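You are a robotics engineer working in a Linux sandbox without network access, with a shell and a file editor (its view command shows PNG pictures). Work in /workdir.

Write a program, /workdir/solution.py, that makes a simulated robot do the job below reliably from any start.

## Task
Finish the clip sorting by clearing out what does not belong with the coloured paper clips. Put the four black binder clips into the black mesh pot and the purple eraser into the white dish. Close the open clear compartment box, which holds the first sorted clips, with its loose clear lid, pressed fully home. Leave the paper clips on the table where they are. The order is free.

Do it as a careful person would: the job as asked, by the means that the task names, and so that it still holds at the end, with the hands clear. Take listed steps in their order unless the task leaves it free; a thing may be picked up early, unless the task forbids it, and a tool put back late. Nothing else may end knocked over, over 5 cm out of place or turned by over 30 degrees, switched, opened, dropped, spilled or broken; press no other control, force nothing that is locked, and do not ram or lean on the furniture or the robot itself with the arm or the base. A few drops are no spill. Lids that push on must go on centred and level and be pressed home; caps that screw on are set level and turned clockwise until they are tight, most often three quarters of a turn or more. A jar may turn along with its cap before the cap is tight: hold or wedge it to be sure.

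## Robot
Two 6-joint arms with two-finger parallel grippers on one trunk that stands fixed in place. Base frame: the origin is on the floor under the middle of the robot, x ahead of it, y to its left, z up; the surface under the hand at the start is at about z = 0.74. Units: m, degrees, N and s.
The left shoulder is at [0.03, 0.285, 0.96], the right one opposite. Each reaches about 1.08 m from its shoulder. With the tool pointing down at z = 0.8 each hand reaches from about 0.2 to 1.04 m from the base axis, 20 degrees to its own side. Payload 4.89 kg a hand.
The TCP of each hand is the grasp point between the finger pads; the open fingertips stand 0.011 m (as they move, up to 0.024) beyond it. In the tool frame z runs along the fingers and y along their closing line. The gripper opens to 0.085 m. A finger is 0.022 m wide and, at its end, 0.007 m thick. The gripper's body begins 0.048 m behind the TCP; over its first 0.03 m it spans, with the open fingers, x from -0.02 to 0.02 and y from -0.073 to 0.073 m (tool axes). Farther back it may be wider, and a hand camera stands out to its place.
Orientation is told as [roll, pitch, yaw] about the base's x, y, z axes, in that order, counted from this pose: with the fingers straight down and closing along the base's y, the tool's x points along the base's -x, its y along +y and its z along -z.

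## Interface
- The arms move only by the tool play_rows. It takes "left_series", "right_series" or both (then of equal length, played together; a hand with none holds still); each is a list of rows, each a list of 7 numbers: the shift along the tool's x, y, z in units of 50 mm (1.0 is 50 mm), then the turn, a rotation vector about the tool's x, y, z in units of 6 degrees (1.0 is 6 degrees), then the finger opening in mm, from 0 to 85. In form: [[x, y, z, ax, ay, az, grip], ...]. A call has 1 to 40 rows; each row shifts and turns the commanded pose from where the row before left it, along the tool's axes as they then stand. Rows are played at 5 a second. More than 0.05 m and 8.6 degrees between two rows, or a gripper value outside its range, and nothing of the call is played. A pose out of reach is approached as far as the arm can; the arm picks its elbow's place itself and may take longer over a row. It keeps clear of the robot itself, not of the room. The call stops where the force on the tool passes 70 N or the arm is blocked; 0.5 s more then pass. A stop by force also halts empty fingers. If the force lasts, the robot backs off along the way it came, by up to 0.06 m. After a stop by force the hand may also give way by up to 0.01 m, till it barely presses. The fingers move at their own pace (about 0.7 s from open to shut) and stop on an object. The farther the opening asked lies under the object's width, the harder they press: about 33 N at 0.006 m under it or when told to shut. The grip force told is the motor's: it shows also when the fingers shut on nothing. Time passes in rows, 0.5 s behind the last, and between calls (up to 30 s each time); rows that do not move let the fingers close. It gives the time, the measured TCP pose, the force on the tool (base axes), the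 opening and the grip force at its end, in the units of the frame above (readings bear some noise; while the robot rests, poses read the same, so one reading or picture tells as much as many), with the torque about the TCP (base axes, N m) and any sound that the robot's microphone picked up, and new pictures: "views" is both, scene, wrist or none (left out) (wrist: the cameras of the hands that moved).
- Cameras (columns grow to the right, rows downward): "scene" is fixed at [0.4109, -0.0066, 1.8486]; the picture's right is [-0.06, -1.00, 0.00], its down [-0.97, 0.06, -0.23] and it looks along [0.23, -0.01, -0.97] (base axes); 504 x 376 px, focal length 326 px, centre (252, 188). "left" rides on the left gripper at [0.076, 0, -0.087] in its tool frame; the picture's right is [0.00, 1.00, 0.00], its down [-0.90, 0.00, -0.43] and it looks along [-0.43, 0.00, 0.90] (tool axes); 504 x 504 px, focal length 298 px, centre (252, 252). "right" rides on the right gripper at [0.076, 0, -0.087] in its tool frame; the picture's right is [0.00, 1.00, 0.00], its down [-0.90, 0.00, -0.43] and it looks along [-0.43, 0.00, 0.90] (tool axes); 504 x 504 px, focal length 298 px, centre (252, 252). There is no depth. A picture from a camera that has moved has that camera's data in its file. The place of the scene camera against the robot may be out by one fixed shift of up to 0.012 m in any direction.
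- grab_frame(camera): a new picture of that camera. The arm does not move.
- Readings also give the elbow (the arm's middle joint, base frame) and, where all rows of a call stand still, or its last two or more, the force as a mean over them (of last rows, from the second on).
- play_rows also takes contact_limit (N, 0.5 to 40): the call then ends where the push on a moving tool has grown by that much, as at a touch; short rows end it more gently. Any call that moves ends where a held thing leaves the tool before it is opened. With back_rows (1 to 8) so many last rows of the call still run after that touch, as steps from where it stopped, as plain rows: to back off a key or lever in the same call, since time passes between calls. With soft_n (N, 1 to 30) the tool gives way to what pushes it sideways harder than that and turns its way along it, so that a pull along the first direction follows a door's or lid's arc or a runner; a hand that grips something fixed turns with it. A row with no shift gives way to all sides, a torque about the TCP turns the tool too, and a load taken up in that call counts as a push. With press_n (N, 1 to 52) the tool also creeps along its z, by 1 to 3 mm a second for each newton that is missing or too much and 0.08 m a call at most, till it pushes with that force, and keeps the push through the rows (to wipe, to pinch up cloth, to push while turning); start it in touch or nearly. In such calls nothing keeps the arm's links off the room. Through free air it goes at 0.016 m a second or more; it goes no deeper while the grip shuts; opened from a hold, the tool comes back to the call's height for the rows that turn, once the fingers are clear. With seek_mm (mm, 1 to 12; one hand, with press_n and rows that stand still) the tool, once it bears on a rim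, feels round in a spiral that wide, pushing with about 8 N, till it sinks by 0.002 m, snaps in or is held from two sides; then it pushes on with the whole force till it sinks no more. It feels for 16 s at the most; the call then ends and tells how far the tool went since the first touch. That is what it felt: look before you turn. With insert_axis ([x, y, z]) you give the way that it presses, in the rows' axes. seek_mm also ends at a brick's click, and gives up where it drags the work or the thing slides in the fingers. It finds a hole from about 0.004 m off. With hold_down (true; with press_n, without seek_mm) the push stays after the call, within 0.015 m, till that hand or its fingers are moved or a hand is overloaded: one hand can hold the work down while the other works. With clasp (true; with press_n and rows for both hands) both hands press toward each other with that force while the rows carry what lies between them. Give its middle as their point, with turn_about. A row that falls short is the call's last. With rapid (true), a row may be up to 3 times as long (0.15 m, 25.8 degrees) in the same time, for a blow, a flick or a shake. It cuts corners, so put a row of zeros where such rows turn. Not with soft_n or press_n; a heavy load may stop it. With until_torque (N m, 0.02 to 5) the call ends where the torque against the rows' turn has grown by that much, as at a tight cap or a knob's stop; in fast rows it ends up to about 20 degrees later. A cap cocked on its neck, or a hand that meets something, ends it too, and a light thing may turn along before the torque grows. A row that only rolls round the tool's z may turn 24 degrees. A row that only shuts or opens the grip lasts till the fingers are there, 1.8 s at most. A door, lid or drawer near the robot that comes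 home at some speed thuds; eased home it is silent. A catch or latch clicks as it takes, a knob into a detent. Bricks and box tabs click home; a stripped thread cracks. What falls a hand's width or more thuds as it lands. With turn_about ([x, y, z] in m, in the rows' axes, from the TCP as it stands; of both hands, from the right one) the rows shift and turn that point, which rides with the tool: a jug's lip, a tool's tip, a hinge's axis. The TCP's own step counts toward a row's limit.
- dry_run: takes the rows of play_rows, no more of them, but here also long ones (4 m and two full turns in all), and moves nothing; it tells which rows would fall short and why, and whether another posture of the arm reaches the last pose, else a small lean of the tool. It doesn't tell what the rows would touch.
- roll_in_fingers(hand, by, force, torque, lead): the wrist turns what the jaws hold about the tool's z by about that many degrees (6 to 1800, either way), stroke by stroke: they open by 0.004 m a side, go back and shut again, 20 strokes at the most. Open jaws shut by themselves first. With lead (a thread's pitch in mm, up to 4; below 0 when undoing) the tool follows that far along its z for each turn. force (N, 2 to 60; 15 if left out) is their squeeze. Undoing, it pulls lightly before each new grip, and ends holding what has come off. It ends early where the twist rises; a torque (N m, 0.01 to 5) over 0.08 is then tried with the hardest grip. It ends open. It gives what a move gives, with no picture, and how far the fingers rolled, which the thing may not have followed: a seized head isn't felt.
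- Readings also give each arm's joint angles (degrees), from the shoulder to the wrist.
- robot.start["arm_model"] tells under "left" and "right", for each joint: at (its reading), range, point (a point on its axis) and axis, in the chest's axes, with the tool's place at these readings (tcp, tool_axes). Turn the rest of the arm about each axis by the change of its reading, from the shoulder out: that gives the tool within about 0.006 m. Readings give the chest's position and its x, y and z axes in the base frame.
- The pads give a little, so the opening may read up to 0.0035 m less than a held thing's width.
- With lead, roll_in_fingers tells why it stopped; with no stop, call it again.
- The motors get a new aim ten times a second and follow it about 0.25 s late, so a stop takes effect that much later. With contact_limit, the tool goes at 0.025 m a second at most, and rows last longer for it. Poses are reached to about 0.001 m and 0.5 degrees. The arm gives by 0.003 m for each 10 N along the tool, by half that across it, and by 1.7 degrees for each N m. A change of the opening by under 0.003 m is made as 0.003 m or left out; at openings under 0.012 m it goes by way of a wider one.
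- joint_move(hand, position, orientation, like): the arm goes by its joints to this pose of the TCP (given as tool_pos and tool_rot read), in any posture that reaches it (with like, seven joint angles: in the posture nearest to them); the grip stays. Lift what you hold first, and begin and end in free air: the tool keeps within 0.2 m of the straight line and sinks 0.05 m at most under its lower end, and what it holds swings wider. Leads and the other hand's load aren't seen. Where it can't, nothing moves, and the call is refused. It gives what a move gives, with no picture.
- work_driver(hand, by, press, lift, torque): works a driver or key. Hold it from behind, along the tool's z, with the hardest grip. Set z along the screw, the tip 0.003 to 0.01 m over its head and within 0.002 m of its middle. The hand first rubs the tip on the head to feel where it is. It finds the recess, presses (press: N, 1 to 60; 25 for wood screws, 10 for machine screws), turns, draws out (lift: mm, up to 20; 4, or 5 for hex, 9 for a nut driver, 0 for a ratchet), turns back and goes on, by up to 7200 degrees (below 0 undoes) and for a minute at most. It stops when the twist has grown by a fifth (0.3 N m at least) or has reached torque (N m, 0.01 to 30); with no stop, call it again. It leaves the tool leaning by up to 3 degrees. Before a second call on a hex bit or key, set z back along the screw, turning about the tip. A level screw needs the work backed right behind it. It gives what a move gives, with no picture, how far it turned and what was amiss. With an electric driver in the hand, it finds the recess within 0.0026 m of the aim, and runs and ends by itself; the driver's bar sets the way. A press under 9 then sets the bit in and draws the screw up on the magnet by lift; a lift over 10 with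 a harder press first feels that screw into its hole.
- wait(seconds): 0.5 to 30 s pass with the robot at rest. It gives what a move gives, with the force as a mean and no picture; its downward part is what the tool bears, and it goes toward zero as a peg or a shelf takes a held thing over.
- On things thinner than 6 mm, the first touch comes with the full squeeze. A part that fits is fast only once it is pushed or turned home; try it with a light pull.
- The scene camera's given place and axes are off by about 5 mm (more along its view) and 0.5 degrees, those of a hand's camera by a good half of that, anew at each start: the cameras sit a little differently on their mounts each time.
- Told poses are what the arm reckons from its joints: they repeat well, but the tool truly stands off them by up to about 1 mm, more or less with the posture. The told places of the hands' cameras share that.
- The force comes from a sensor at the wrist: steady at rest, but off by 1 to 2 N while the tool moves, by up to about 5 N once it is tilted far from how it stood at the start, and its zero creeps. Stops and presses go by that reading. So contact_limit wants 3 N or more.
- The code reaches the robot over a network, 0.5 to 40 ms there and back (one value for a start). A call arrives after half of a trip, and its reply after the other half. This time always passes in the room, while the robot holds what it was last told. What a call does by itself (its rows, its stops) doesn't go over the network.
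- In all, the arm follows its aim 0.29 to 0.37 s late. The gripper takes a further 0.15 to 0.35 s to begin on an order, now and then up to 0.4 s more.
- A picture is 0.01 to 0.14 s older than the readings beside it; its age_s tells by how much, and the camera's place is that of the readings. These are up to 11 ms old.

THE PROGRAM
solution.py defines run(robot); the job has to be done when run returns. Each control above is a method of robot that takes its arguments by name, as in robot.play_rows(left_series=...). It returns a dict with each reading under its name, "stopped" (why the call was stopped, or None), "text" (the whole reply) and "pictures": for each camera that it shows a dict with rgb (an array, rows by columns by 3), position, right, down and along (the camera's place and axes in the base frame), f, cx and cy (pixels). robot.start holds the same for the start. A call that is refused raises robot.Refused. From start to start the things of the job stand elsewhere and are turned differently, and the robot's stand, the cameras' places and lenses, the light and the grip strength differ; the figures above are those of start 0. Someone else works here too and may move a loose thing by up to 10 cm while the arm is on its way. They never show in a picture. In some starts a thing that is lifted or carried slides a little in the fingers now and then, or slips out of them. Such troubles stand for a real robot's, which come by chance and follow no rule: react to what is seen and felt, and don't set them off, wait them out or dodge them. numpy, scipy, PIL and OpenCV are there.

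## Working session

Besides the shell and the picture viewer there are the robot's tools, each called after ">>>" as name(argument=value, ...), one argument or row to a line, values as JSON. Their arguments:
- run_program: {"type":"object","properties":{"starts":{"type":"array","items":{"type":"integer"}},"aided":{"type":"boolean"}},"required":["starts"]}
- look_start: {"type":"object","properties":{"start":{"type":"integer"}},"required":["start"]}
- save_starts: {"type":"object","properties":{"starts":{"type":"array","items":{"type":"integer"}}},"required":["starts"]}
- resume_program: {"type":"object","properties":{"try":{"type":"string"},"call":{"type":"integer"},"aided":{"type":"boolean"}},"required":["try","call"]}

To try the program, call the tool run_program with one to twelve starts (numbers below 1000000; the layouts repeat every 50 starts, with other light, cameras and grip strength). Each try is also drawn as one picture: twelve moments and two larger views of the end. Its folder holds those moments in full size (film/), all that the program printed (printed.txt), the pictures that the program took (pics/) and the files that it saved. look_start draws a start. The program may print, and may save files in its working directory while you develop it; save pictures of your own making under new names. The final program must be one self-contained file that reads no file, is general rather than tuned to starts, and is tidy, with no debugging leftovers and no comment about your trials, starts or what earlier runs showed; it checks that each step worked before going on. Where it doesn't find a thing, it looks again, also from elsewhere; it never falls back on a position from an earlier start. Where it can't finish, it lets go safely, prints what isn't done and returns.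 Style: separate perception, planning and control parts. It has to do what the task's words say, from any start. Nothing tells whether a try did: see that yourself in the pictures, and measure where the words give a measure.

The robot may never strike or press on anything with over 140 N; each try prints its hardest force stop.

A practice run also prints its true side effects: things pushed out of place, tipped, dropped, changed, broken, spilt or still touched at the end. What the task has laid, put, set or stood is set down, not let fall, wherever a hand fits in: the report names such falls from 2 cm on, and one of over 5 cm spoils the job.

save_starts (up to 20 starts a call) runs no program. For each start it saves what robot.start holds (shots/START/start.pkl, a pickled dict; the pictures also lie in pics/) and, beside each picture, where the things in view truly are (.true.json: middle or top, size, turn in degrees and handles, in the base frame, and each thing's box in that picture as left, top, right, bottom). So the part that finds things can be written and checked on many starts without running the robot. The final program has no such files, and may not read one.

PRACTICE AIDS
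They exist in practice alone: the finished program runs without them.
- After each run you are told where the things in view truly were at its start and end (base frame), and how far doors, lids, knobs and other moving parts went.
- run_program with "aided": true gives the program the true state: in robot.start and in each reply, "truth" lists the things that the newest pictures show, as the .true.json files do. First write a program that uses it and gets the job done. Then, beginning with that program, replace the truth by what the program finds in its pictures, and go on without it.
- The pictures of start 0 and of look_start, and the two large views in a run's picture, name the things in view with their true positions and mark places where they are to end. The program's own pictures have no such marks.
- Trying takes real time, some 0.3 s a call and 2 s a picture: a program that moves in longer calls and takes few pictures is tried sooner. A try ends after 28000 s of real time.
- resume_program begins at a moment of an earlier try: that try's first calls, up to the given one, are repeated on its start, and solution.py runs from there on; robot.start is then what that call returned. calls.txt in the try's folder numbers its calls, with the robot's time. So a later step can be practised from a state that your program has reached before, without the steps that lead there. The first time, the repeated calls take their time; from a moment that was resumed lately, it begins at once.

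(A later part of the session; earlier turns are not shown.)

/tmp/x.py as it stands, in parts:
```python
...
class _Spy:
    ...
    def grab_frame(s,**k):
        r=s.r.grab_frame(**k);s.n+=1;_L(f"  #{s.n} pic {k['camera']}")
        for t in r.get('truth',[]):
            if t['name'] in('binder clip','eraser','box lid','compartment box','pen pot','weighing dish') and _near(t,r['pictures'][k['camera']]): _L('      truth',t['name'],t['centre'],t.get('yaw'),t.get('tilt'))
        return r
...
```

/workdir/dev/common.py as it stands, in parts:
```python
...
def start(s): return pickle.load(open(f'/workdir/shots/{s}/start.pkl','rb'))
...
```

View /workdir/dev/endcheck.png

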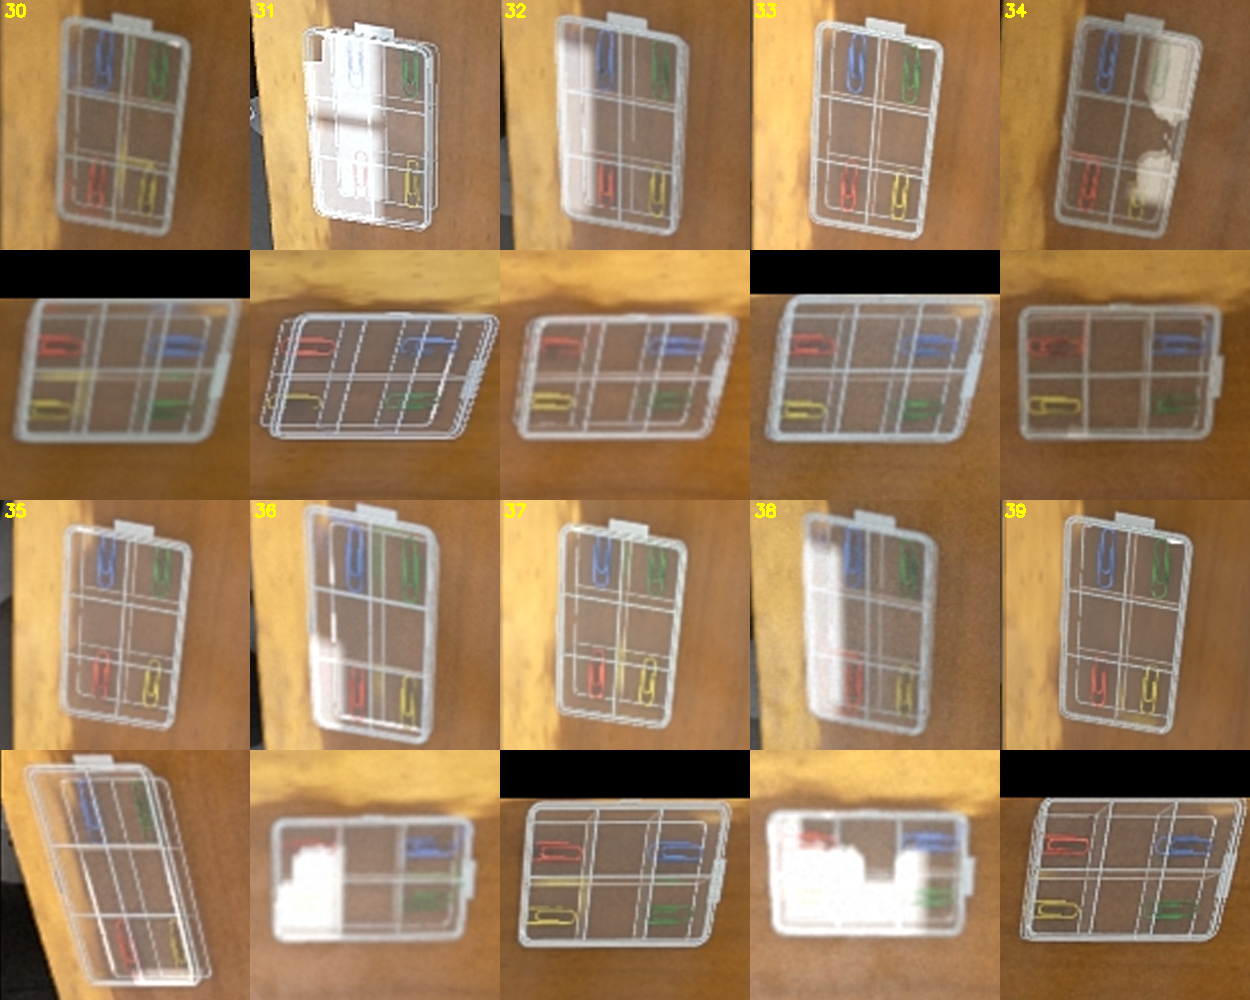

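>>> run_program(
  starts=[40,41,42,43,44,45,46,47,48,49],
  aided=false,
)

```text
start 40: the program ran to its end; ended at 501 s after 222 calls; force stops 0; side effects: none; picture: runs/037_start40/film.png
truly, at the start (base frame, m): compartment box middle [0.39, 0.203, 0.75], turned -90.0 degrees; binder clip middle [0.751, 0.002, 0.748], turned 45.0 degrees; pen pot middle [0.456, -0.248, 0.789], turned -1.0 degrees; binder clip middle [0.679, 0.11, 0.748], turned -53.0 degrees; binder clip middle [0.74, 0.3, 0.748], turned -155.0 degrees; binder clip middle [0.495, 0.124, 0.748], turned -158.0 degrees; eraser middle [0.626, -0.026, 0.746], turned 107.0 degrees; weighing dish middle [0.95, 0.03, 0.752], turned 43.0 degrees; tare key middle [0.618, -0.225, 0.757], slid to -0.0 (shut 0.0, open 0.002); power key middle [0.618, -0.145, 0.757], slid to -0.0 (shut 0.0, open 0.002); counting scale middle [0.66, -0.185, 0.751], turned -90.0 degrees; outer white lead middle [0.768, 0.505, 0.743]; inner white lead middle [0.758, 0.527, 0.743]; pick-up magnet middle [0.65, -0.41, 0.77], turned -90.0 degrees; blue-edged board middle [1.037, 0.425, 0.948], turned to 0.0 degrees (shut 4.0, open -50.0)
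truly, at the end (base frame, m): compartment box middle [0.395, 0.198, 0.75], turned -90.0 degrees; binder clip middle [0.445, -0.257, 0.755], turned 58.0 degrees; pen pot middle [0.456, -0.248, 0.789], turned -1.0 degrees; binder clip middle [0.451, -0.245, 0.764], turned -72.0 degrees; binder clip middle [0.453, -0.255, 0.773], turned 166.0 degrees; binder clip middle [0.457, -0.25, 0.752], turned 167.0 degrees; eraser middle [0.95, 0.028, 0.761], turned 128.0 degrees; weighing dish middle [0.95, 0.029, 0.752], turned 43.0 degrees
truly, parts that move: tare key slides from 0 (shut) to 2 (open) mm: -0 at the start, -0 to -0 on the way, -0 at the end; power key slides from 0 (shut) to 2 (open) mm: -0 at the start, -0 to -0 on the way, -0 at the end; blue-edged board turns from 4 (shut) to -50 (open) degrees: 0 at the start, 0 to 0 on the way, 0 at the end
Looking again, since the binder clip slipped from the fingers.
The job is done.

start 41: the program ran to its end; ended at 442 s after 191 calls; force stops 0; side effects: none; picture: runs/037_start41/film.png
truly, at the start (base frame, m): compartment box middle [0.49, 0.103, 0.75], turned -90.0 degrees; binder clip middle [0.854, -0.123, 0.748], turned 63.0 degrees; pen pot middle [0.584, -0.34, 0.789], turned 134.0 degrees; binder clip middle [0.762, -0.056, 0.748], turned -12.0 degrees; binder clip middle [0.811, 0.221, 0.748], turned 145.0 degrees; binder clip middle [0.628, 0.048, 0.748], turned -28.0 degrees; eraser middle [0.875, 0.226, 0.746], turned 82.0 degrees; weighing dish middle [0.99, -0.291, 0.752], turned 121.0 degrees; paper clip middle [0.503, 0.131, 0.743], turned -90.0 degrees; paper clip middle [0.477, 0.131, 0.743], turned -90.0 degrees; paper clip middle [0.503, 0.069, 0.743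], turned -90.0 degrees; paper clip middle [0.477, 0.069, 0.743], turned -90.0 degrees; box lid middle [0.54, -0.06, 0.743], turned -90.0 degrees; power key middle [0.718, -0.245, 0.757], slid to -0.0 (shut 0.0, open 0.002); tare key middle [0.718, -0.325, 0.757], slid to -0.0 (shut 0.0, open 0.002); counting scale middle [0.76, -0.285, 0.751], turned -90.0 degrees
truly, at the end (base frame, m): compartment box middle [0.496, 0.098, 0.75], turned -90.0 degrees; pen pot middle [0.582, -0.338, 0.789], turned 134.0 degrees; binder clip middle [0.583, -0.336, 0.752], turned -16.0 degrees; binder clip middle [0.577, -0.338, 0.78], turned 115.0 degrees; binder clip middle [0.579, -0.326, 0.766], turned -59.0 degrees; eraser middle [0.993, -0.292, 0.763], turned -30.0 degrees; weighing dish middle [0.992, -0.293, 0.752], turned 120.0 degrees
truly, parts that move: power key slides from 0 (shut) to 2 (open) mm: -0 at the start, -0 to -0 on the way, -0 at the end; tare key slides from 0 (shut) to 2 (open) mm: -0 at the start, -0 to -0 on the way, -0 at the end; blue-edged board turns from 4 (shut) to -50 (open) degrees: 0 at the start, 0 to 0 on the way, 0 at the end
The job is done.

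start 42: the program ran to its end; ended at 645 s after 268 calls; force stops 0; side effects: none; picture: runs/037_start42/film.png
truly, at the start (base frame, m): compartment box middle [0.54, 0.153, 0.75], turned -90.0 degrees; binder clip middle [0.951, -0.066, 0.748], turned -52.0 degrees; pen pot middle [0.541, -0.214, 0.789], turned 105.0 degrees; binder clip middle [0.822, 0.053, 0.748], turned -17.0 degrees; binder clip middle [0.895, 0.301, 0.748], turned 51.0 degrees; binder clip middle [0.637, 0.094, 0.748], turned 60.0 degrees; eraser middle [0.883, 0.207, 0.746], turned 83.0 degrees; weighing dish middle [1.067, -0.162, 0.752], turned 166.0 degrees; box lid middle [0.59, -0.01, 0.743], turned -90.0 degrees; paper clip middle [0.553, 0.18, 0.743], turned -90.0 degrees; paper clip middle [0.527, 0.18, 0.743], turned -90.0 degrees; power key middle [0.768, -0.195, 0.757], slid to -0.0 (shut 0.0, open 0.002); tare key middle [0.768, -0.275, 0.757], slid to -0.0 (shut 0.0, open 0.002); paper clip middle [0.553, 0.119, 0.743], turned -90.0 degrees; paper clip middle [0.527, 0.119, 0.743], turned -90.0 degrees; counting scale middle [0.81, -0.235, 0.751], turned -90.0 degrees
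truly, at the end (base frame, m): compartment box middle [0.545, 0.148, 0.75], turned -89.0 degrees; binder clip middle [0.55, -0.211, 0.765], turned -66.0 degrees; pen pot middle [0.54, -0.218, 0.789], turned 104.0 degrees; binder clip middle [0.535, -0.207, 0.758], turned -51.0 degrees; binder clip middle [0.556, -0.211, 0.773], turned -25.0 degrees; binder clip middle [0.54, -0.212, 0.752], turned 32.0 degrees; eraser middle [1.067, -0.163, 0.761], turned 14.0 degrees; weighing dish middle [1.068, -0.162, 0.752], turned 166.0 degrees
truly, parts that move: power key slides from 0 (shut) to 2 (open) mm: -0 at the start, -0 to -0 on the way, -0 at the end; tare key slides from 0 (shut) to 2 (open) mm: -0 at the start, -0 to -0 on the way, -0 at the end; blue-edged board turns from 4 (shut) to -50 (open) degrees: 0 at the start, 0 to 0 on the way, 0 at the end; wide cable flap turns from 0 (shut) to 100 (open) degrees: -0 at the start, -0 to -0 on the way, -0 at the end
Looking again, since the binder clip slipped from the fingers.
Looking again, since the fingertips did not come down on the binder clip.
The job is done.

start 43: the program ran to its end; ended at 537 s after 232 calls; force stops 0; side effects: none; picture: runs/037_start43/film.png
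truly, at the start (base frame, m): compartment box middle [0.54, 0.103, 0.75], turned -90.0 degrees; binder clip middle [0.942, -0.141, 0.748], turned -154.0 degrees; pen pot middle [0.522, -0.253, 0.789], turned -57.0 degrees; binder clip middle [0.816, -0.042, 0.748], turned 140.0 degrees; binder clip middle [0.876, 0.18, 0.748], turned 172.0 degrees; binder clip middle [0.705, 0.057, 0.748], turned 19.0 degrees; eraser middle [0.981, 0.22, 0.746], turned -126.0 degrees; weighing dish middle [0.786, -0.147, 0.752], turned -154.0 degrees; box lid middle [0.59, -0.06, 0.743], turned -90.0 degrees; paper clip middle [0.527, 0.131, 0.743], turned -90.0 degrees; paper clip middle [0.553, 0.131, 0.743], turned -90.0 degrees; paper clip middle [0.527, 0.069, 0.743], turned -90.0 degrees; paper clip middle [0.553, 0.069, 0.743], turned -90.0 degrees; power key middle [0.768, -0.245, 0.757], slid to -0.0 (shut 0.0, open 0.002); tare key middle [0.768, -0.325, 0.757], slid to -0.0 (shut 0.0, open 0.002); counting scale middle [0.81, -0.285, 0.751], turned -90.0 degrees
truly, at the end (base frame, m): compartment box middle [0.545, 0.098, 0.75], turned -90.0 degrees; binder clip middle [0.523, -0.247, 0.765], turned -144.0 degrees; pen pot middle [0.524, -0.254, 0.789], turned -57.0 degrees; binder clip middle [0.527, -0.257, 0.76], turned 110.0 degrees; binder clip middle [0.524, -0.259, 0.771], turned 141.0 degrees; binder clip middle [0.518, -0.253, 0.752], turned -14.0 degrees; eraser middle [0.788, -0.145, 0.762], turned -154.0 degrees; weighing dish middle [0.788, -0.146, 0.752], turned -155.0 degrees
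truly, parts that move: power key slides from 0 (shut) to 2 (open) mm: -0 at the start, -0 to -0 on the way, -0 at the end; tare key slides from 0 (shut) to 2 (open) mm: -0 at the start, -0 to -0 on the way, -0 at the end; blue-edged board turns from 4 (shut) to -50 (open) degrees: 0 at the start, 0 to 0 on the way, 0 at the end; wide cable flap turns from 0 (shut) to 100 (open) degrees: -0 at the start, -0 to -0 on the way, -0 at the end
Looking again, since the lid slipped from the fingers.
The job is done.

start 44: the program ran to its end; ended at 443 s after 190 calls; force stops 0; side effects: none; picture: runs/037_start44/film.png
truly, at the start (base frame, m): compartment box middle [0.49, 0.103, 0.75], turned -90.0 degrees; binder clip middle [0.864, -0.099, 0.748], turned -58.0 degrees; pen pot middle [0.553, -0.164, 0.789], turned 173.0 degrees; binder clip middle [0.743, -0.054, 0.748], turned 179.0 degrees; binder clip middle [0.814, 0.229, 0.748], turned 70.0 degrees; binder clip middle [0.632, 0.018, 0.748], turned -68.0 degrees; eraser middle [0.947, 0.206, 0.746], turned 79.0 degrees; weighing dish middle [0.739, -0.149, 0.752], turned 32.0 degrees; paper clip middle [0.503, 0.13, 0.743], turned -90.0 degrees; tare key middle [0.718, -0.325, 0.757], slid to -0.0 (shut 0.0, open 0.002); power key middle [0.718, -0.245, 0.757], slid to -0.0 (shut 0.0, open 0.002); paper clip middle [0.477, 0.131, 0.743], turned -90.0 degrees; paper clip middle [0.503, 0.069, 0.743], turned -90.0 degrees; paper clip middle [0.477, 0.069, 0.743], turned -90.0 degrees; counting scale middle [0.76, -0.285, 0.751], turned -90.0 degrees; box lid middle [0.54, -0.06, 0.743], turned -90.0 degrees
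truly, at the end (base frame, m): compartment box middle [0.495, 0.097, 0.75], turned -90.0 degrees; binder clip middle [0.563, -0.167, 0.764], turned -58.0 degrees; pen pot middle [0.553, -0.164, 0.789], turned 173.0 degrees; binder clip middle [0.563, -0.165, 0.756], turned -175.0 degrees; binder clip middle [0.559, -0.157, 0.772], turned 46.0 degrees; binder clip middle [0.552, -0.169, 0.752], turned -87.0 degrees; eraser middle [0.739, -0.149, 0.762], turned 45.0 degrees; weighing dish middle [0.739, -0.149, 0.752], turned 32.0 degrees
truly, parts that move: tare key slides from 0 (shut) to 2 (open) mm: -0 at the start, -0 to -0 on the way, -0 at the end; power key slides from 0 (shut) to 2 (open) mm: -0 at the start, -0 to -0 on the way, -0 at the end; blue-edged board turns from 4 (shut) to -50 (open) degrees: 0 at the start, 0 to 0 on the way, 0 at the end; wide cable flap turns from 0 (shut) to 100 (open) degrees: -0 at the start, -0 to -0 on the way, -0 at the end
The job is done.

start 45: the program ran to its end; ended at 481 s after 205 calls; force stops 0; side effects: none; picture: runs/037_start45/film.png
truly, at the start (base frame, m): compartment box middle [0.54, 0.053, 0.75], turned -90.0 degrees; binder clip middle [0.905, -0.153, 0.748], turned 102.0 degrees; pen pot middle [0.624, -0.218, 0.789], turned 129.0 degrees; binder clip middle [0.815, -0.121, 0.748], turned -100.0 degrees; binder clip middle [0.88, 0.175, 0.748], turned 129.0 degrees; binder clip middle [0.748, -0.03, 0.748], turned 169.0 degrees; eraser middle [1.06, 0.108, 0.746], turned 57.0 degrees; weighing dish middle [0.925, -0.297, 0.752], turned 87.0 degrees; paper clip middle [0.553, 0.08, 0.743], turned -90.0 degrees; paper clip middle [0.553, 0.019, 0.743], turned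 -90.0 degrees; paper clip middle [0.527, 0.019, 0.743], turned -90.0 degrees; tare key middle [0.768, -0.375, 0.757], slid to -0.0 (shut 0.0, open 0.002); power key middle [0.768, -0.295, 0.757], slid to -0.0 (shut 0.0, open 0.002); counting scale middle [0.81, -0.335, 0.751], turned -90.0 degrees; box lid middle [0.59, -0.11, 0.743], turned -90.0 degrees; pick-up magnet middle [0.8, -0.56, 0.77], turned -90.0 degrees
truly, at the end (base frame, m): compartment box middle [0.54, 0.052, 0.75], turned -90.0 degrees; binder clip middle [0.62, -0.231, 0.766], turned 85.0 degrees; pen pot middle [0.625, -0.219, 0.789], turned 129.0 degrees; binder clip middle [0.627, -0.217, 0.752], turned -104.0 degrees; binder clip middle [0.617, -0.219, 0.792], turned 96.0 degrees; binder clip middle [0.634, -0.227, 0.756], turned 148.0 degrees; eraser middle [0.926, -0.297, 0.762], turned 9.0 degrees; weighing dish middle [0.926, -0.297, 0.752], turned 87.0 degrees
truly, parts that move: tare key slides from 0 (shut) to 2 (open) mm: -0 at the start, -0 to -0 on the way, -0 at the end; power key slides from 0 (shut) to 2 (open) mm: -0 at the start, -0 to -0 on the way, -0 at the end
The job is done.

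start 46: the program ran to its end; ended at 465 s after 194 calls; force stops 0; side effects: none; picture: runs/037_start46/film.png
truly, at the start (base frame, m): compartment box middle [0.54, 0.153, 0.75], turned -90.0 degrees; binder clip middle [0.94, -0.04, 0.748], turned -90.0 degrees; pen pot middle [0.581, -0.118, 0.789], turned 48.0 degrees; binder clip middle [0.82, 0.061, 0.748], turned -29.0 degrees; binder clip middle [0.871, 0.243, 0.748], turned -46.0 degrees; binder clip middle [0.611, 0.073, 0.748], turned 131.0 degrees; eraser middle [0.991, 0.297, 0.746], turned -34.0 degrees; weighing dish middle [0.992, -0.225, 0.752], turned -152.0 degrees; paper clip middle [0.553, 0.18, 0.743], turned -90.0 degrees; paper clip middle [0.527, 0.18, 0.743], turned -90.0 degrees; paper clip middle [0.553, 0.119, 0.743], turned -90.0 degrees
truly, at the end (base frame, m): compartment box middle [0.545, 0.148, 0.75], turned -90.0 degrees; binder clip middle [0.59, -0.114, 0.771], turned -85.0 degrees; pen pot middle [0.581, -0.117, 0.789], turned 49.0 degrees; binder clip middle [0.576, -0.117, 0.756], turned 78.0 degrees; binder clip middle [0.59, -0.112, 0.781], turned -80.0 degrees; binder clip middle [0.576, -0.122, 0.752], turned 119.0 degrees; eraser middle [0.993, -0.226, 0.763], turned -15.0 degrees; weighing dish middle [0.993, -0.226, 0.752], turned -152.0 degrees
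truly, parts that move: power key slides from 0 (shut) to 2 (open) mm: -0 at the start, -0 to -0 on the way, -0 at the end; tare key slides from 0 (shut) to 2 (open) mm: -0 at the start, -0 to -0 on the way, -0 at the end
The job is done.

start 47: the program ran to its end; ended at 447 s after 194 calls; force stops 0; side effects: none; picture: runs/037_start47/film.png
truly, at the start (base frame, m): compartment box middle [0.49, 0.103, 0.75], turned -90.0 degrees; binder clip middle [0.868, -0.101, 0.748], turned 24.0 degrees; pen pot middle [0.693, -0.133, 0.789], turned -109.0 degrees; binder clip middle [0.824, -0.031, 0.748], turned -108.0 degrees; binder clip middle [0.839, 0.169, 0.748], turned 35.0 degrees; binder clip middle [0.715, -0.005, 0.748], turned 113.0 degrees; eraser middle [0.807, 0.245, 0.746], turned 149.0 degrees; weighing dish middle [0.919, -0.251, 0.752], turned -97.0 degrees; paper clip middle [0.503, 0.13, 0.743], turned -90.0 degrees; paper clip middle [0.477, 0.131, 0.743], turned -90.0 degrees; paper clip middle [0.503, 0.069, 0.743], turned -90.0 degrees; power key middle [0.718, -0.245, 0.757], slid to -0.0 (shut 0.0, open 0.002); paper clip middle [0.477, 0.069, 0.743], turned -90.0 degrees; tare key middle [0.718, -0.325, 0.757], slid to -0.0 (shut 0.0, open 0.002); box lid middle [0.54, -0.06, 0.743], turned -90.0 degrees; counting scale middle [0.76, -0.285, 0.751], turned -90.0 degrees
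truly, at the end (base frame, m): compartment box middle [0.495, 0.097, 0.75], turned -90.0 degrees; binder clip middle [0.694, -0.139, 0.767], turned 0.0 degrees; pen pot middle [0.695, -0.131, 0.789], turned -109.0 degrees; binder clip middle [0.694, -0.124, 0.763], turned -106.0 degrees; binder clip middle [0.695, -0.138, 0.779], turned 9.0 degrees; binder clip middle [0.691, -0.132, 0.752], turned 108.0 degrees; eraser middle [0.919, -0.251, 0.76], turned 120.0 degrees; weighing dish middle [0.92, -0.251, 0.752], turned -98.0 degrees
truly, parts that move: power key slides from 0 (shut) to 2 (open) mm: -0 at the start, -0 to -0 on the way, -0 at the end; tare key slides from 0 (shut) to 2 (open) mm: -0 at the start, -0 to -0 on the way, -0 at the end; blue-edged board turns from 4 (shut) to -50 (open) degrees: 0 at the start, 0 to 0 on the way, 0 at the end
The job is done.

start 48: the program ran to its end; ended at 410 s after 179 calls; force stops 0; side effects: none; picture: runs/037_start48/film.png
truly, at the start (base frame, m): compartment box middle [0.44, 0.153, 0.75], turned -90.0 degrees; binder clip middle [0.84, -0.04, 0.748], turned -90.0 degrees; pen pot middle [0.463, -0.217, 0.789], turned 139.0 degrees; binder clip middle [0.725, 0.011, 0.748], turned -176.0 degrees; binder clip middle [0.771, 0.322, 0.748], turned -142.0 degrees; binder clip middle [0.561, 0.074, 0.748], turned 95.0 degrees; eraser middle [0.802, 0.224, 0.746], turned 6.0 degrees; weighing dish middle [0.882, -0.247, 0.752], turned 127.0 degrees; power key middle [0.668, -0.195, 0.757], slid to -0.0 (shut 0.0, open 0.002); tare key middle [0.668, -0.275, 0.757], slid to -0.0 (shut 0.0, open 0.002); counting scale middle [0.71, -0.235, 0.751], turned -90.0 degrees; pick-up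 magnet middle [0.7, -0.46, 0.77], turned -90.0 degrees; paper clip middle [0.453, 0.181, 0.743], turned -90.0 degrees; paper clip middle [0.427, 0.181, 0.743], turned -90.0 degrees; box lid middle [0.49, -0.01, 0.743], turned -90.0 degrees; paper clip middle [0.453, 0.119, 0.743], turned -90.0 degrees
truly, at the end (base frame, m): compartment box middle [0.445, 0.148, 0.75], turned -90.0 degrees; binder clip middle [0.466, -0.224, 0.766], turned -83.0 degrees; pen pot middle [0.465, -0.215, 0.789], turned 135.0 degrees; binder clip middle [0.451, -0.217, 0.755], turned 170.0 degrees; binder clip middle [0.469, -0.21, 0.773], turned 150.0 degrees; binder clip middle [0.464, -0.212, 0.752], turned 63.0 degrees; eraser middle [0.883, -0.247, 0.762], turned -25.0 degrees; weighing dish middle [0.883, -0.247, 0.752], turned 128.0 degrees
truly, parts that move: power key slides from 0 (shut) to 2 (open) mm: -0 at the start, -0 to -0 on the way, -0 at the end; tare key slides from 0 (shut) to 2 (open) mm: -0 at the start, -0 to -0 on the way, -0 at the end; blue-edged board turns from 4 (shut) to -50 (open) degrees: 0.2 at the start, 0.2 to 1 on the way, 1 at the end
The job is done.

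start 49: the program ran to its end; ended at 527 s after 224 calls; force stops 0; side effects: none; picture: runs/037_start49/film.png
truly, at the start (base frame, m): compartment box middle [0.49, 0.153, 0.75], turned -90.0 degrees; binder clip middle [0.885, -0.085, 0.748], turned 106.0 degrees; pen pot middle [0.476, -0.239, 0.789], turned 76.0 degrees; binder clip middle [0.75, -0.014, 0.748], turned -73.0 degrees; binder clip middle [0.821, 0.268, 0.748], turned -126.0 degrees; binder clip middle [0.605, 0.078, 0.748], turned -107.0 degrees; eraser middle [0.748, 0.136, 0.746], turned -138.0 degrees; weighing dish middle [1.049, -0.099, 0.752], turned -136.0 degrees; power key middle [0.718, -0.195, 0.757], slid to -0.0 (shut 0.0, open 0.002); box lid middle [0.54, -0.01, 0.743], turned -90.0 degrees; tare key middle [0.718, -0.275, 0.757], slid to -0.0 (shut 0.0, open 0.002); paper clip middle [0.503, 0.181, 0.743], turned -90.0 degrees; paper clip middle [0.477, 0.181, 0.743], turned -90.0 degrees; counting scale middle [0.76, -0.235, 0.751], turned -90.0 degrees; paper clip middle [0.503, 0.119, 0.743], turned -90.0 degrees; paper clip middle [0.477, 0.119, 0.743], turned -90.0 degrees
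truly, at the end (base frame, m): compartment box middle [0.495, 0.147, 0.75], turned -90.0 degrees; binder clip middle [0.483, -0.243, 0.765], turned 83.0 degrees; pen pot middle [0.478, -0.241, 0.789], turned 74.0 degrees; binder clip middle [0.484, -0.243, 0.752], turned -92.0 degrees; binder clip middle [0.478, -0.252, 0.769], turned 179.0 degrees; binder clip middle [0.485, -0.239, 0.758], turned 177.0 degrees; eraser middle [1.05, -0.1, 0.761], turned -160.0 degrees; weighing dish middle [1.049, -0.099, 0.752], turned -136.0 degrees
truly, parts that move: power key slides from 0 (shut) to 2 (open) mm: -0 at the start, -0 to -0 on the way, -0 at the end; tare key slides from 0 (shut) to 2 (open) mm: -0 at the start, -0 to -0 on the way, -0 at the end; blue-edged board turns from 4 (shut) to -50 (open) degrees: 0 at the start, 0 to 0 on the way, 0 at the end; wide cable flap turns from 0 (shut) to 100 (open) degrees: -0 at the start, -0 to -0 on the way, -0 at the end; narrow cable flap turns from 0 (shut) to 100 (open) degrees: -0 at the start, -0 to -0 on the way, -0 at the end
Looking again, since the lid slipped from the fingers.
The job is done.
```

```bash
cd /workdir && python3 dev/endcheck.py 037_start40:0.395:0.198 037_start41:0.496:0.098 037_start42:0.545:0.148 037_start43:0.545:0.098 037_start44:0.495:0.097 037_start45:0.54:0.052 037_start46:0.545:0.148 037_start47:0.495:0.097 037_start48:0.445:0.148 037_start49:0.495:0.147; tail -32 runs/037_start41/calls.txt | tr '\n' ';'; ls runs/037_start41/pics | grep png | tr '\n' ' '
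```

```text
037_start40 lid underside z-table 0.0158 tilt 1.1 off 0.0019 score 0.73
037_start41 lid underside z-table 0.0163 tilt 1.2 off 0.0022 score 0.70
037_start42 lid underside z-table 0.0151 tilt 1.0 off 0.0031 score 0.68
037_start43 lid underside z-table 0.0141 tilt 1.8 off 0.0020 score 0.81
037_start44 lid underside z-table 0.0149 tilt 1.1 off 0.0019 score 0.72
037_start45 lid underside z-table 0.0163 tilt 2.0 off 0.0026 score 0.72
037_start46 lid underside z-table 0.0163 tilt 2.6 off 0.0030 score 0.66
037_start47 lid underside z-table 0.0148 tilt 0.4 off 0.0025 score 0.73
037_start48 lid underside z-table 0.0165 tilt 0.5 off 0.0026 score 0.77
037_start49 lid underside z-table 0.0163 tilt 1.2 off 0.0030 score 0.59
160 368.5 s play_rows;161 368.5 s grab_frame;162 371.4 s play_rows;163 371.4 s grab_frame;164 373.4 s play_rows;165 373.4 s grab_frame;166 374.9 s play_rows;167 374.9 s grab_frame;168 379.3 s play_rows;169 379.3 s grab_frame;170 386.8 s play_rows;171 386.8 s grab_frame;172 390.7 s play_rows;173 390.7 s grab_frame;174 394.1 s play_rows;175 395.6 s play_rows;176 395.6 s grab_frame;177 397.4 s play_rows;178 397.4 s grab_frame;179 400.4 s play_rows;180 400.4 s grab_frame;181 402.4 s play_rows;182 402.4 s grab_frame;183 403.7 s play_rows;184 403.7 s grab_frame;185 408.2 s play_rows;186 408.2 s grab_frame;187 415.6 s play_rows;188 415.6 s grab_frame;189 419.5 s play_rows;190 419.5 s grab_frame;191 441.9 s play_rows;000_left.png 000_right.png 000_scene.png 006_left.png 008_left.png 011_left.png 013_left.png 015_left.png 018_left.png 021_left.png 023_left.png 029_right.png 032_right.png 034_right.png 036_right.png 039_right.png 041_right.png 044_right.png 046_right.png 051_left.png 058_left.png 061_left.png 076_right.png 079_right.png 085_right.png 087_right.png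 091_right.png 095_right.png 098_right.png 104_right.png 107_right.png 110_right.png 114_right.png 117_right.png 122_right.png 125_right.png 128_right.png 132_right.png 135_right.png 140_right.png 143_right.png 146_right.png 150_right.png 155_left.png 162_left.png 170_right.png 176_right.png 178_right.png 185_right.png 188_left.png 190_left.png 192_left.png 194_left.png 196_left.png 199_left.png 201_left.png 203_left.png 206_right.png 208_right.png 211_right.png 213_right.png 215_right.png 217_right.png 219_right.png 221_right.png 
```

View /workdir/dev/endcheck.png

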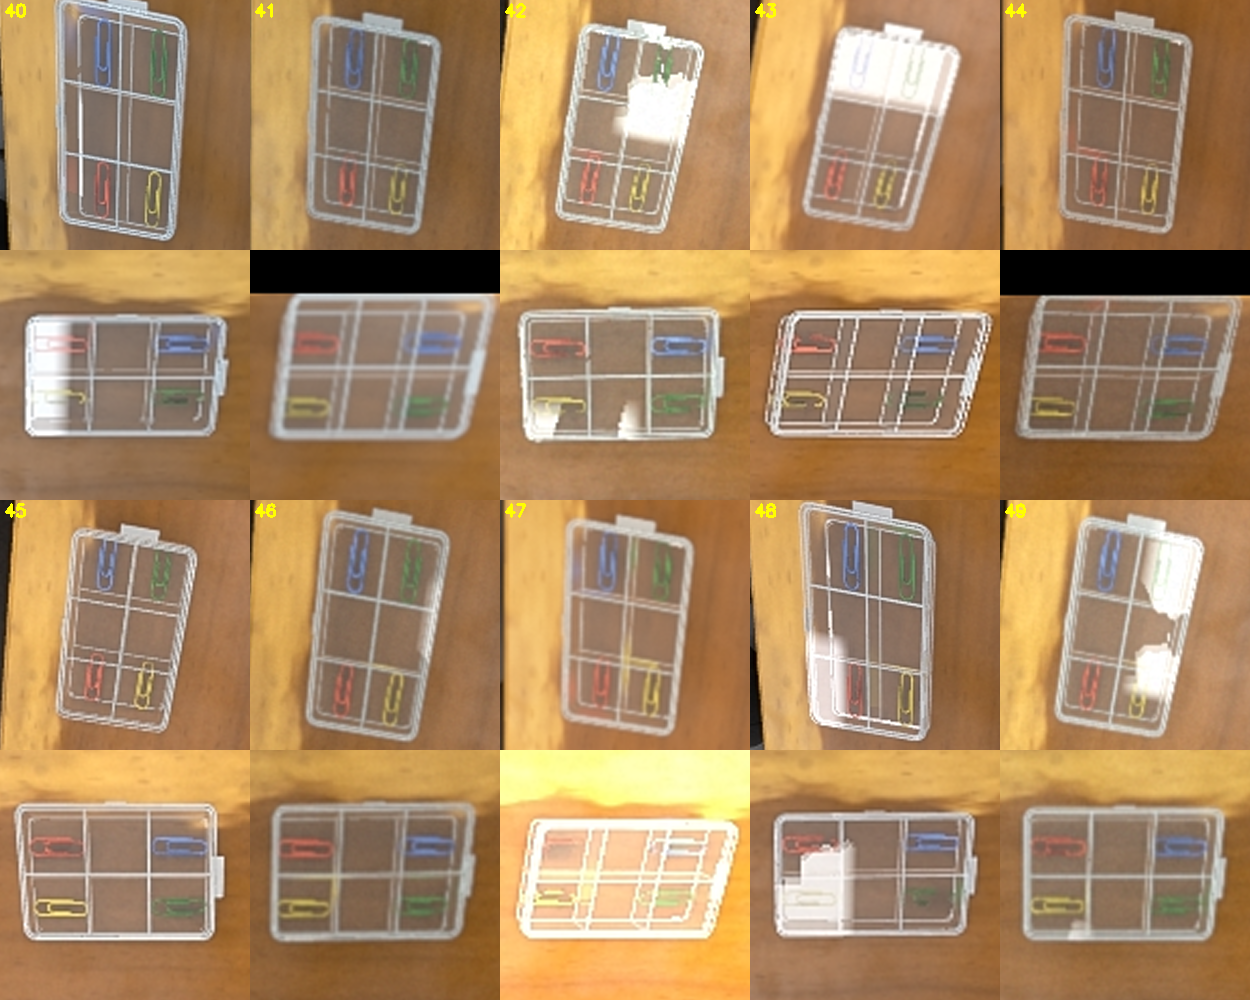

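View /workdir/runs/037_start41/film.png

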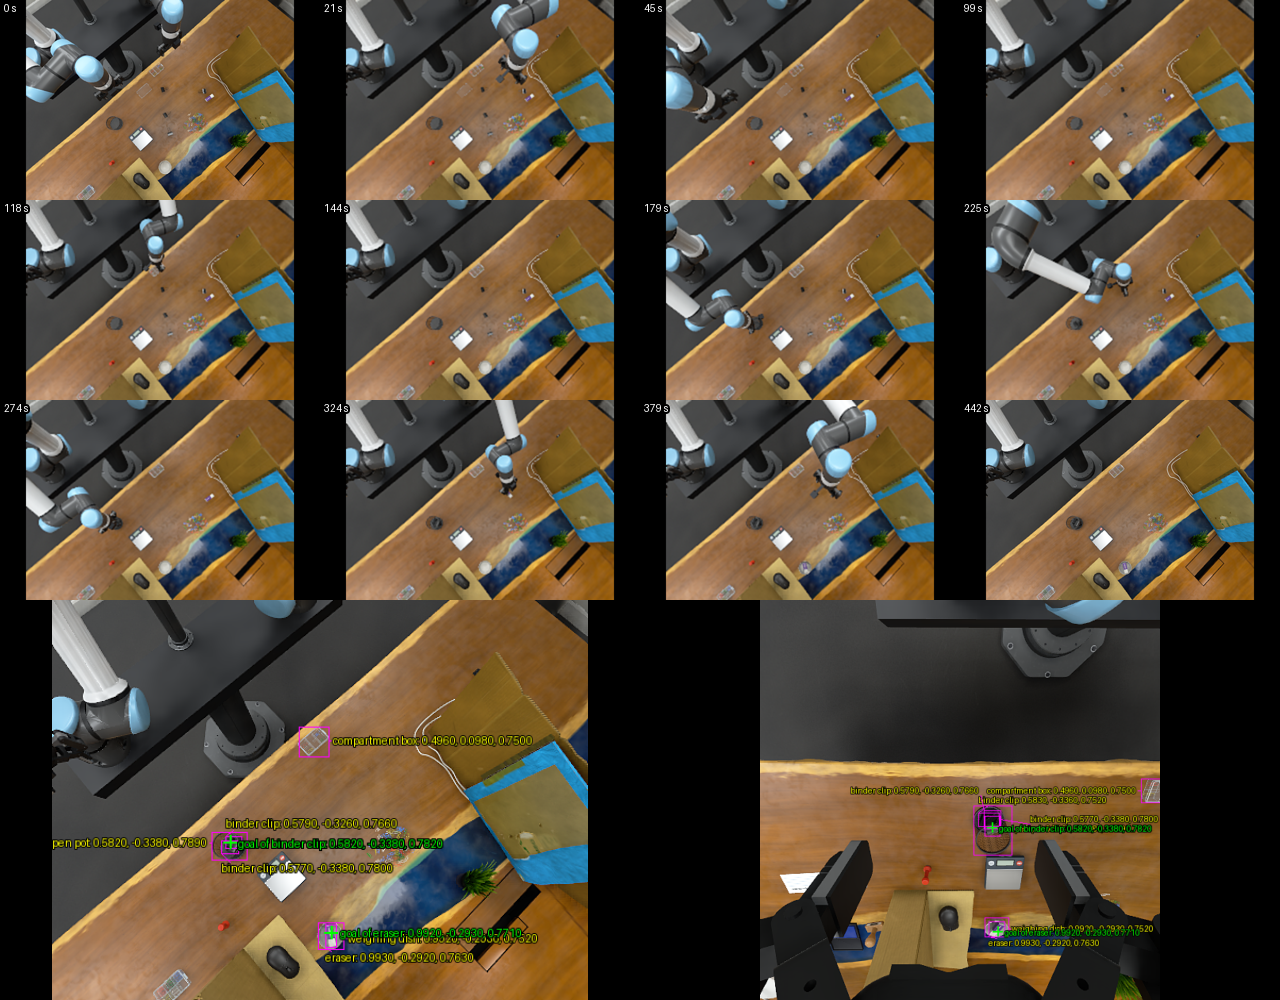

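View /workdir/runs/037_start48/film.png

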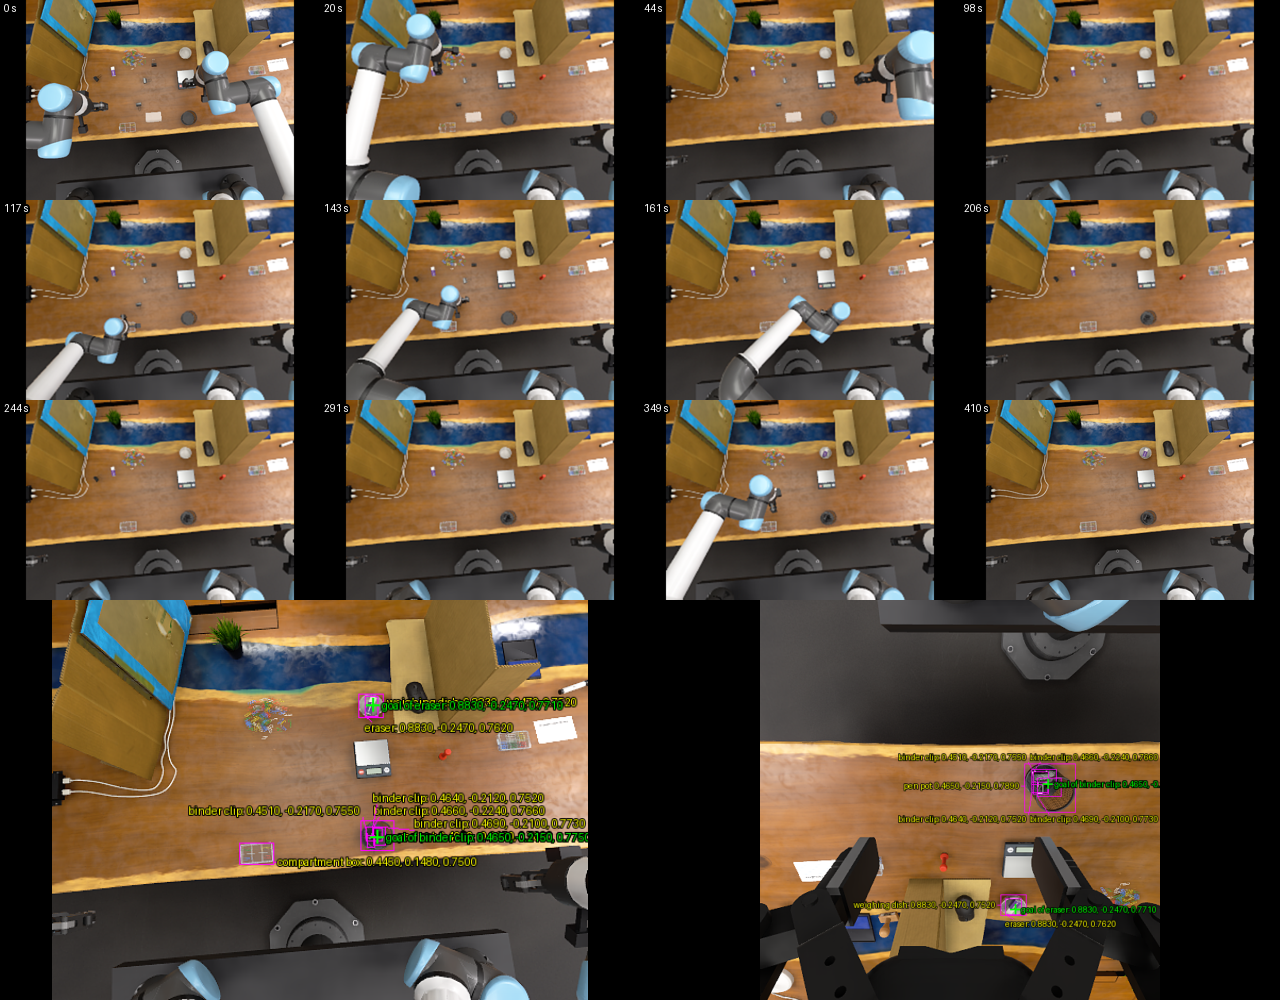

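```bash
cd /workdir && cmp solution.py dev/final_v1.py && cat > solution.py <<'E'
def run(robot):
    if robot.start["time_s"] < 50:
        for _ in range(13):
            robot.wait(seconds=30)
        print("waited without moving")
        return
    for pos in ([0.50, -0.338, 1.10], [0.56, -0.338, 1.0], [0.62, -0.338, 0.95], [0.62, -0.31, 0.95], [0.62, -0.36, 0.95]):
        robot.joint_move(hand="right", position=pos, orientation=[0, 0, 0])
        r = robot.grab_frame(camera="right")
        print(pos, [t for t in r["truth"] if "binder" in str(t)] if isinstance(r["truth"], list) else r["truth"])
E
head -5 runs/037_start48/calls.txt
```

```text
1 1.6 s play_rows
2 4.5 s play_rows
3 5.9 s play_rows
4 7.8 s play_rows
5 7.8 s grab_frame
```

>>> resume_program(
  try="037_start41",
  call=191,
  aided=true,
)

```text
start 41: the program ran to its end; ended at 447 s after 10 calls; force stops 0; side effects: none; picture: runs/038_start41/film.png
truly, at the start (base frame, m): compartment box middle [0.49, 0.103, 0.75], turned -90.0 degrees; binder clip middle [0.854, -0.123, 0.748], turned 63.0 degrees; pen pot middle [0.584, -0.34, 0.789], turned 134.0 degrees; binder clip middle [0.762, -0.056, 0.748], turned -12.0 degrees; binder clip middle [0.811, 0.221, 0.748], turned 145.0 degrees; binder clip middle [0.628, 0.048, 0.748], turned -28.0 degrees; eraser middle [0.875, 0.226, 0.746], turned 82.0 degrees; weighing dish middle [0.99, -0.291, 0.752], turned 121.0 degrees; paper clip middle [0.503, 0.131, 0.743], turned -90.0 degrees; paper clip middle [0.477, 0.131, 0.743], turned -90.0 degrees; paper clip middle [0.503, 0.069, 0.743], turned -90.0 degrees; paper clip middle [0.477, 0.069, 0.743], turned -90.0 degrees; box lid middle [0.54, -0.06, 0.743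], turned -90.0 degrees; power key middle [0.718, -0.245, 0.757], slid to -0.0 (shut 0.0, open 0.002); tare key middle [0.718, -0.325, 0.757], slid to -0.0 (shut 0.0, open 0.002); counting scale middle [0.76, -0.285, 0.751], turned -90.0 degrees
truly, at the end (base frame, m): compartment box middle [0.496, 0.098, 0.75], turned -90.0 degrees; binder clip middle [0.583, -0.327, 0.756], turned 79.0 degrees; pen pot middle [0.582, -0.338, 0.789], turned 134.0 degrees; binder clip middle [0.583, -0.336, 0.752], turned -16.0 degrees; binder clip middle [0.577, -0.338, 0.78], turned 115.0 degrees; binder clip middle [0.579, -0.326, 0.766], turned -59.0 degrees; eraser middle [0.993, -0.292, 0.763], turned -30.0 degrees; weighing dish middle [0.992, -0.293, 0.752], turned 120.0 degrees; tare key middle [0.718, -0.325, 0.757], slid to -0.0 (shut 0.0, open 0.002); power key middle [0.718, -0.245, 0.757], slid to -0.0 (shut 0.0, open 0.002); counting scale middle [0.76, -0.285, 0.751], turned -90.0 degrees; pick-up magnet middle [0.75, -0.51, 0.77], turned -90.0 degrees; computer mouse middle [0.95, -0.448, 0.763], turned -82.0 degrees; short cardboard screen middle [1.038, -0.496, 0.935], turned -90.0 degrees
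truly, parts that move: power key slides from 0 (shut) to 2 (open) mm: -0 at the start, -0 to -0 on the way, -0 at the end; tare key slides from 0 (shut) to 2 (open) mm: -0 at the start, -0 to -0 on the way, -0 at the end; blue-edged board turns from 4 (shut) to -50 (open) degrees: 0 at the start, 0 to 0 on the way, 0 at the end
], 'size': [0.032, 0.053, 0.017], 'yaw': -59.0, 'tilt': 18, 'foot_top_z': [0.751, 0.781]}]
[0.56, -0.338, 1.0] [{'name': 'binder clip', 'centre': [0.583, -0.327, 0.756], 'size': [0.032, 0.053, 0.017], 'yaw': 79.0, 'tilt': 10, 'foot_top_z': [0.745, 0.768]}, {'name': 'binder clip', 'centre': [0.583, -0.336, 0.752], 'size': [0.032, 0.053, 0.017], 'yaw': -16.0, 'tilt': 0, 'foot_top_z': [0.744, 0.761]}, {'name': 'binder clip', 'centre': [0.577, -0.338, 0.78], 'size': [0.032, 0.053, 0.017], 'yaw': 115.0, 'tilt': 11, 'foot_top_z': [0.766, 0.794]}, {'name': 'binder clip', 'centre': [0.579, -0.326, 0.766], 'size': [0.032, 0.053, 0.017], 'yaw': -59.0, 'tilt': 18, 'foot_top_z': [0.751, 0.781]}]
[0.62, -0.338, 0.95] [{'name': 'binder clip', 'centre': [0.583, -0.327, 0.756], 'size': [0.032, 0.053, 0.017], 'yaw': 79.0, 'tilt': 10, 'foot_top_z': [0.745, 0.768]}, {'name': 'binder clip', 'centre': [0.583, -0.336, 0.752], 'size': [0.032, 0.053, 0.017], 'yaw': -16.0, 'tilt': 0, 'foot_top_z': [0.744, 0.761]}, {'name': 'binder clip', 'centre': [0.577, -0.338, 0.78], 'size': [0.032, 0.053, 0.017], 'yaw': 115.0, 'tilt': 11, 'foot_top_z': [0.766, 0.794]}, {'name': 'binder clip', 'centre': [0.579, -0.326, 0.766], 'size': [0.032, 0.053, 0.017], 'yaw': -59.0, 'tilt': 18, 'foot_top_z': [0.751, 0.781]}]
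[0.62, -0.31, 0.95] [{'name': 'binder clip', 'centre': [0.583, -0.327, 0.756], 'size': [0.032, 0.053, 0.017], 'yaw': 79.0, 'tilt': 10, 'foot_top_z': [0.745, 0.768]}, {'name': 'binder clip', 'centre': [0.583, -0.336, 0.752], 'size': [0.032, 0.053, 0.017], 'yaw': -16.0, 'tilt': 0, 'foot_top_z': [0.744, 0.761]}, {'name': 'binder clip', 'centre': [0.577, -0.338, 0.78], 'size': [0.032, 0.053, 0.017], 'yaw': 115.0, 'tilt': 11, 'foot_top_z': [0.766, 0.794]}, {'name': 'binder clip', 'centre': [0.579, -0.326, 0.766], 'size': [0.032, 0.053, 0.017], 'yaw': -59.0, 'tilt': 18, 'foot_top_z': [0.751, 0.781]}]
[0.62, -0.36, 0.95] [{'name': 'binder clip', 'centre': [0.583, -0.327, 0.756], 'size': [0.032, 0.053, 0.017], 'yaw': 79.0, 'tilt': 10, 'foot_top_z': [0.745, 0.768]}, {'name': 'binder clip', 'centre': [0.583, -0.336, 0.752], 'size': [0.032, 0.053, 0.017], 'yaw': -16.0, 'tilt': 0, 'foot_top_z': [0.744, 0.761]}, {'name': 'binder clip', 'centre': [0.577, -0.338, 0.78], 'size': [0.032, 0.053, 0.017], 'yaw': 115.0, 'tilt': 11, 'foot_top_z': [0.766, 0.794]}, {'name': 'binder clip', 'centre': [0.579, -0.326, 0.766], 'size': [0.032, 0.053, 0.017], 'yaw': -59.0, 'tilt': 18, 'foot_top_z': [0.751, 0.781]}]
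```

>>> resume_program(
  try="037_start48",
  call=1,
)

```text
start 48: the program ran to its end; ended at 398 s after 13 calls; force stops 0; side effects: none; picture: runs/039_start48/film.png
truly, at the start (base frame, m): compartment box middle [0.44, 0.153, 0.75], turned -90.0 degrees; binder clip middle [0.84, -0.04, 0.748], turned -90.0 degrees; pen pot middle [0.463, -0.217, 0.789], turned 139.0 degrees; binder clip middle [0.725, 0.011, 0.748], turned -176.0 degrees; binder clip middle [0.771, 0.322, 0.748], turned -142.0 degrees; binder clip middle [0.561, 0.074, 0.748], turned 95.0 degrees; eraser middle [0.802, 0.224, 0.746], turned 6.0 degrees; weighing dish middle [0.882, -0.247, 0.752], turned 127.0 degrees; power key middle [0.668, -0.195, 0.757], slid to -0.0 (shut 0.0, open 0.002); tare key middle [0.668, -0.275, 0.757], slid to -0.0 (shut 0.0, open 0.002); counting scale middle [0.71, -0.235, 0.751], turned -90.0 degrees; pick-up magnet middle [0.7, -0.46, 0.77], turned -90.0 degrees; paper clip middle [0.453, 0.181, 0.743], turned -90.0 degrees; paper clip middle [0.427, 0.181, 0.743], turned -90.0 degrees; box lid middle [0.49, -0.01, 0.743], turned -90.0 degrees; paper clip middle [0.453, 0.119, 0.743], turned -90.0 degrees
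truly, at the end (base frame, m): compartment box middle [0.44, 0.153, 0.75], turned -90.0 degrees; binder clip middle [0.84, -0.04, 0.748], turned -90.0 degrees; pen pot middle [0.463, -0.217, 0.789], turned 139.0 degrees; binder clip middle [0.725, 0.011, 0.748], turned -176.0 degrees; binder clip middle [0.771, 0.322, 0.748], turned -142.0 degrees; binder clip middle [0.561, 0.074, 0.748], turned 95.0 degrees; eraser middle [0.802, 0.224, 0.746], turned 6.0 degrees; weighing dish middle [0.882, -0.247, 0.752], turned 127.0 degrees; paper clip middle [0.453, 0.181, 0.743], turned -90.0 degrees; paper clip middle [0.427, 0.181, 0.743], turned -90.0 degrees; paper clip middle [0.453, 0.119, 0.743], turned -90.0 degrees; paper clip middle [0.427, 0.119, 0.743], turned -90.0 degrees; box lid middle [0.49, -0.01, 0.743], turned -90.0 degrees
truly, parts that move: power key slides from 0 (shut) to 2 (open) mm: -0 at the start, -0 to -0 on the way, -0 at the end; tare key slides from 0 (shut) to 2 (open) mm: -0 at the start, -0 to -0 on the way, -0 at the end
waited without moving
```

```bash
cd /workdir && cat > solution.py <<'E'
def run(robot):
    for i in range(14):
        r = robot.grab_frame(camera="left")
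        if i in (0, 1, 4, 13):
            print(r["time_s"], [t for t in r["truth"] if "blue" in str(t)])
        robot.wait(seconds=30)
    robot.grab_frame(camera="left")
E
head -12 runs/037_start48/calls.txt
```

```text
1 1.6 s play_rows
2 4.5 s play_rows
3 5.9 s play_rows
4 7.8 s play_rows
5 7.8 s grab_frame
6 9.7 s play_rows
7 9.7 s grab_frame
8 12.1 s play_rows
9 12.2 s grab_frame
10 14.0 s play_rows
11 14.0 s grab_frame
12 15.3 s play_rows
```

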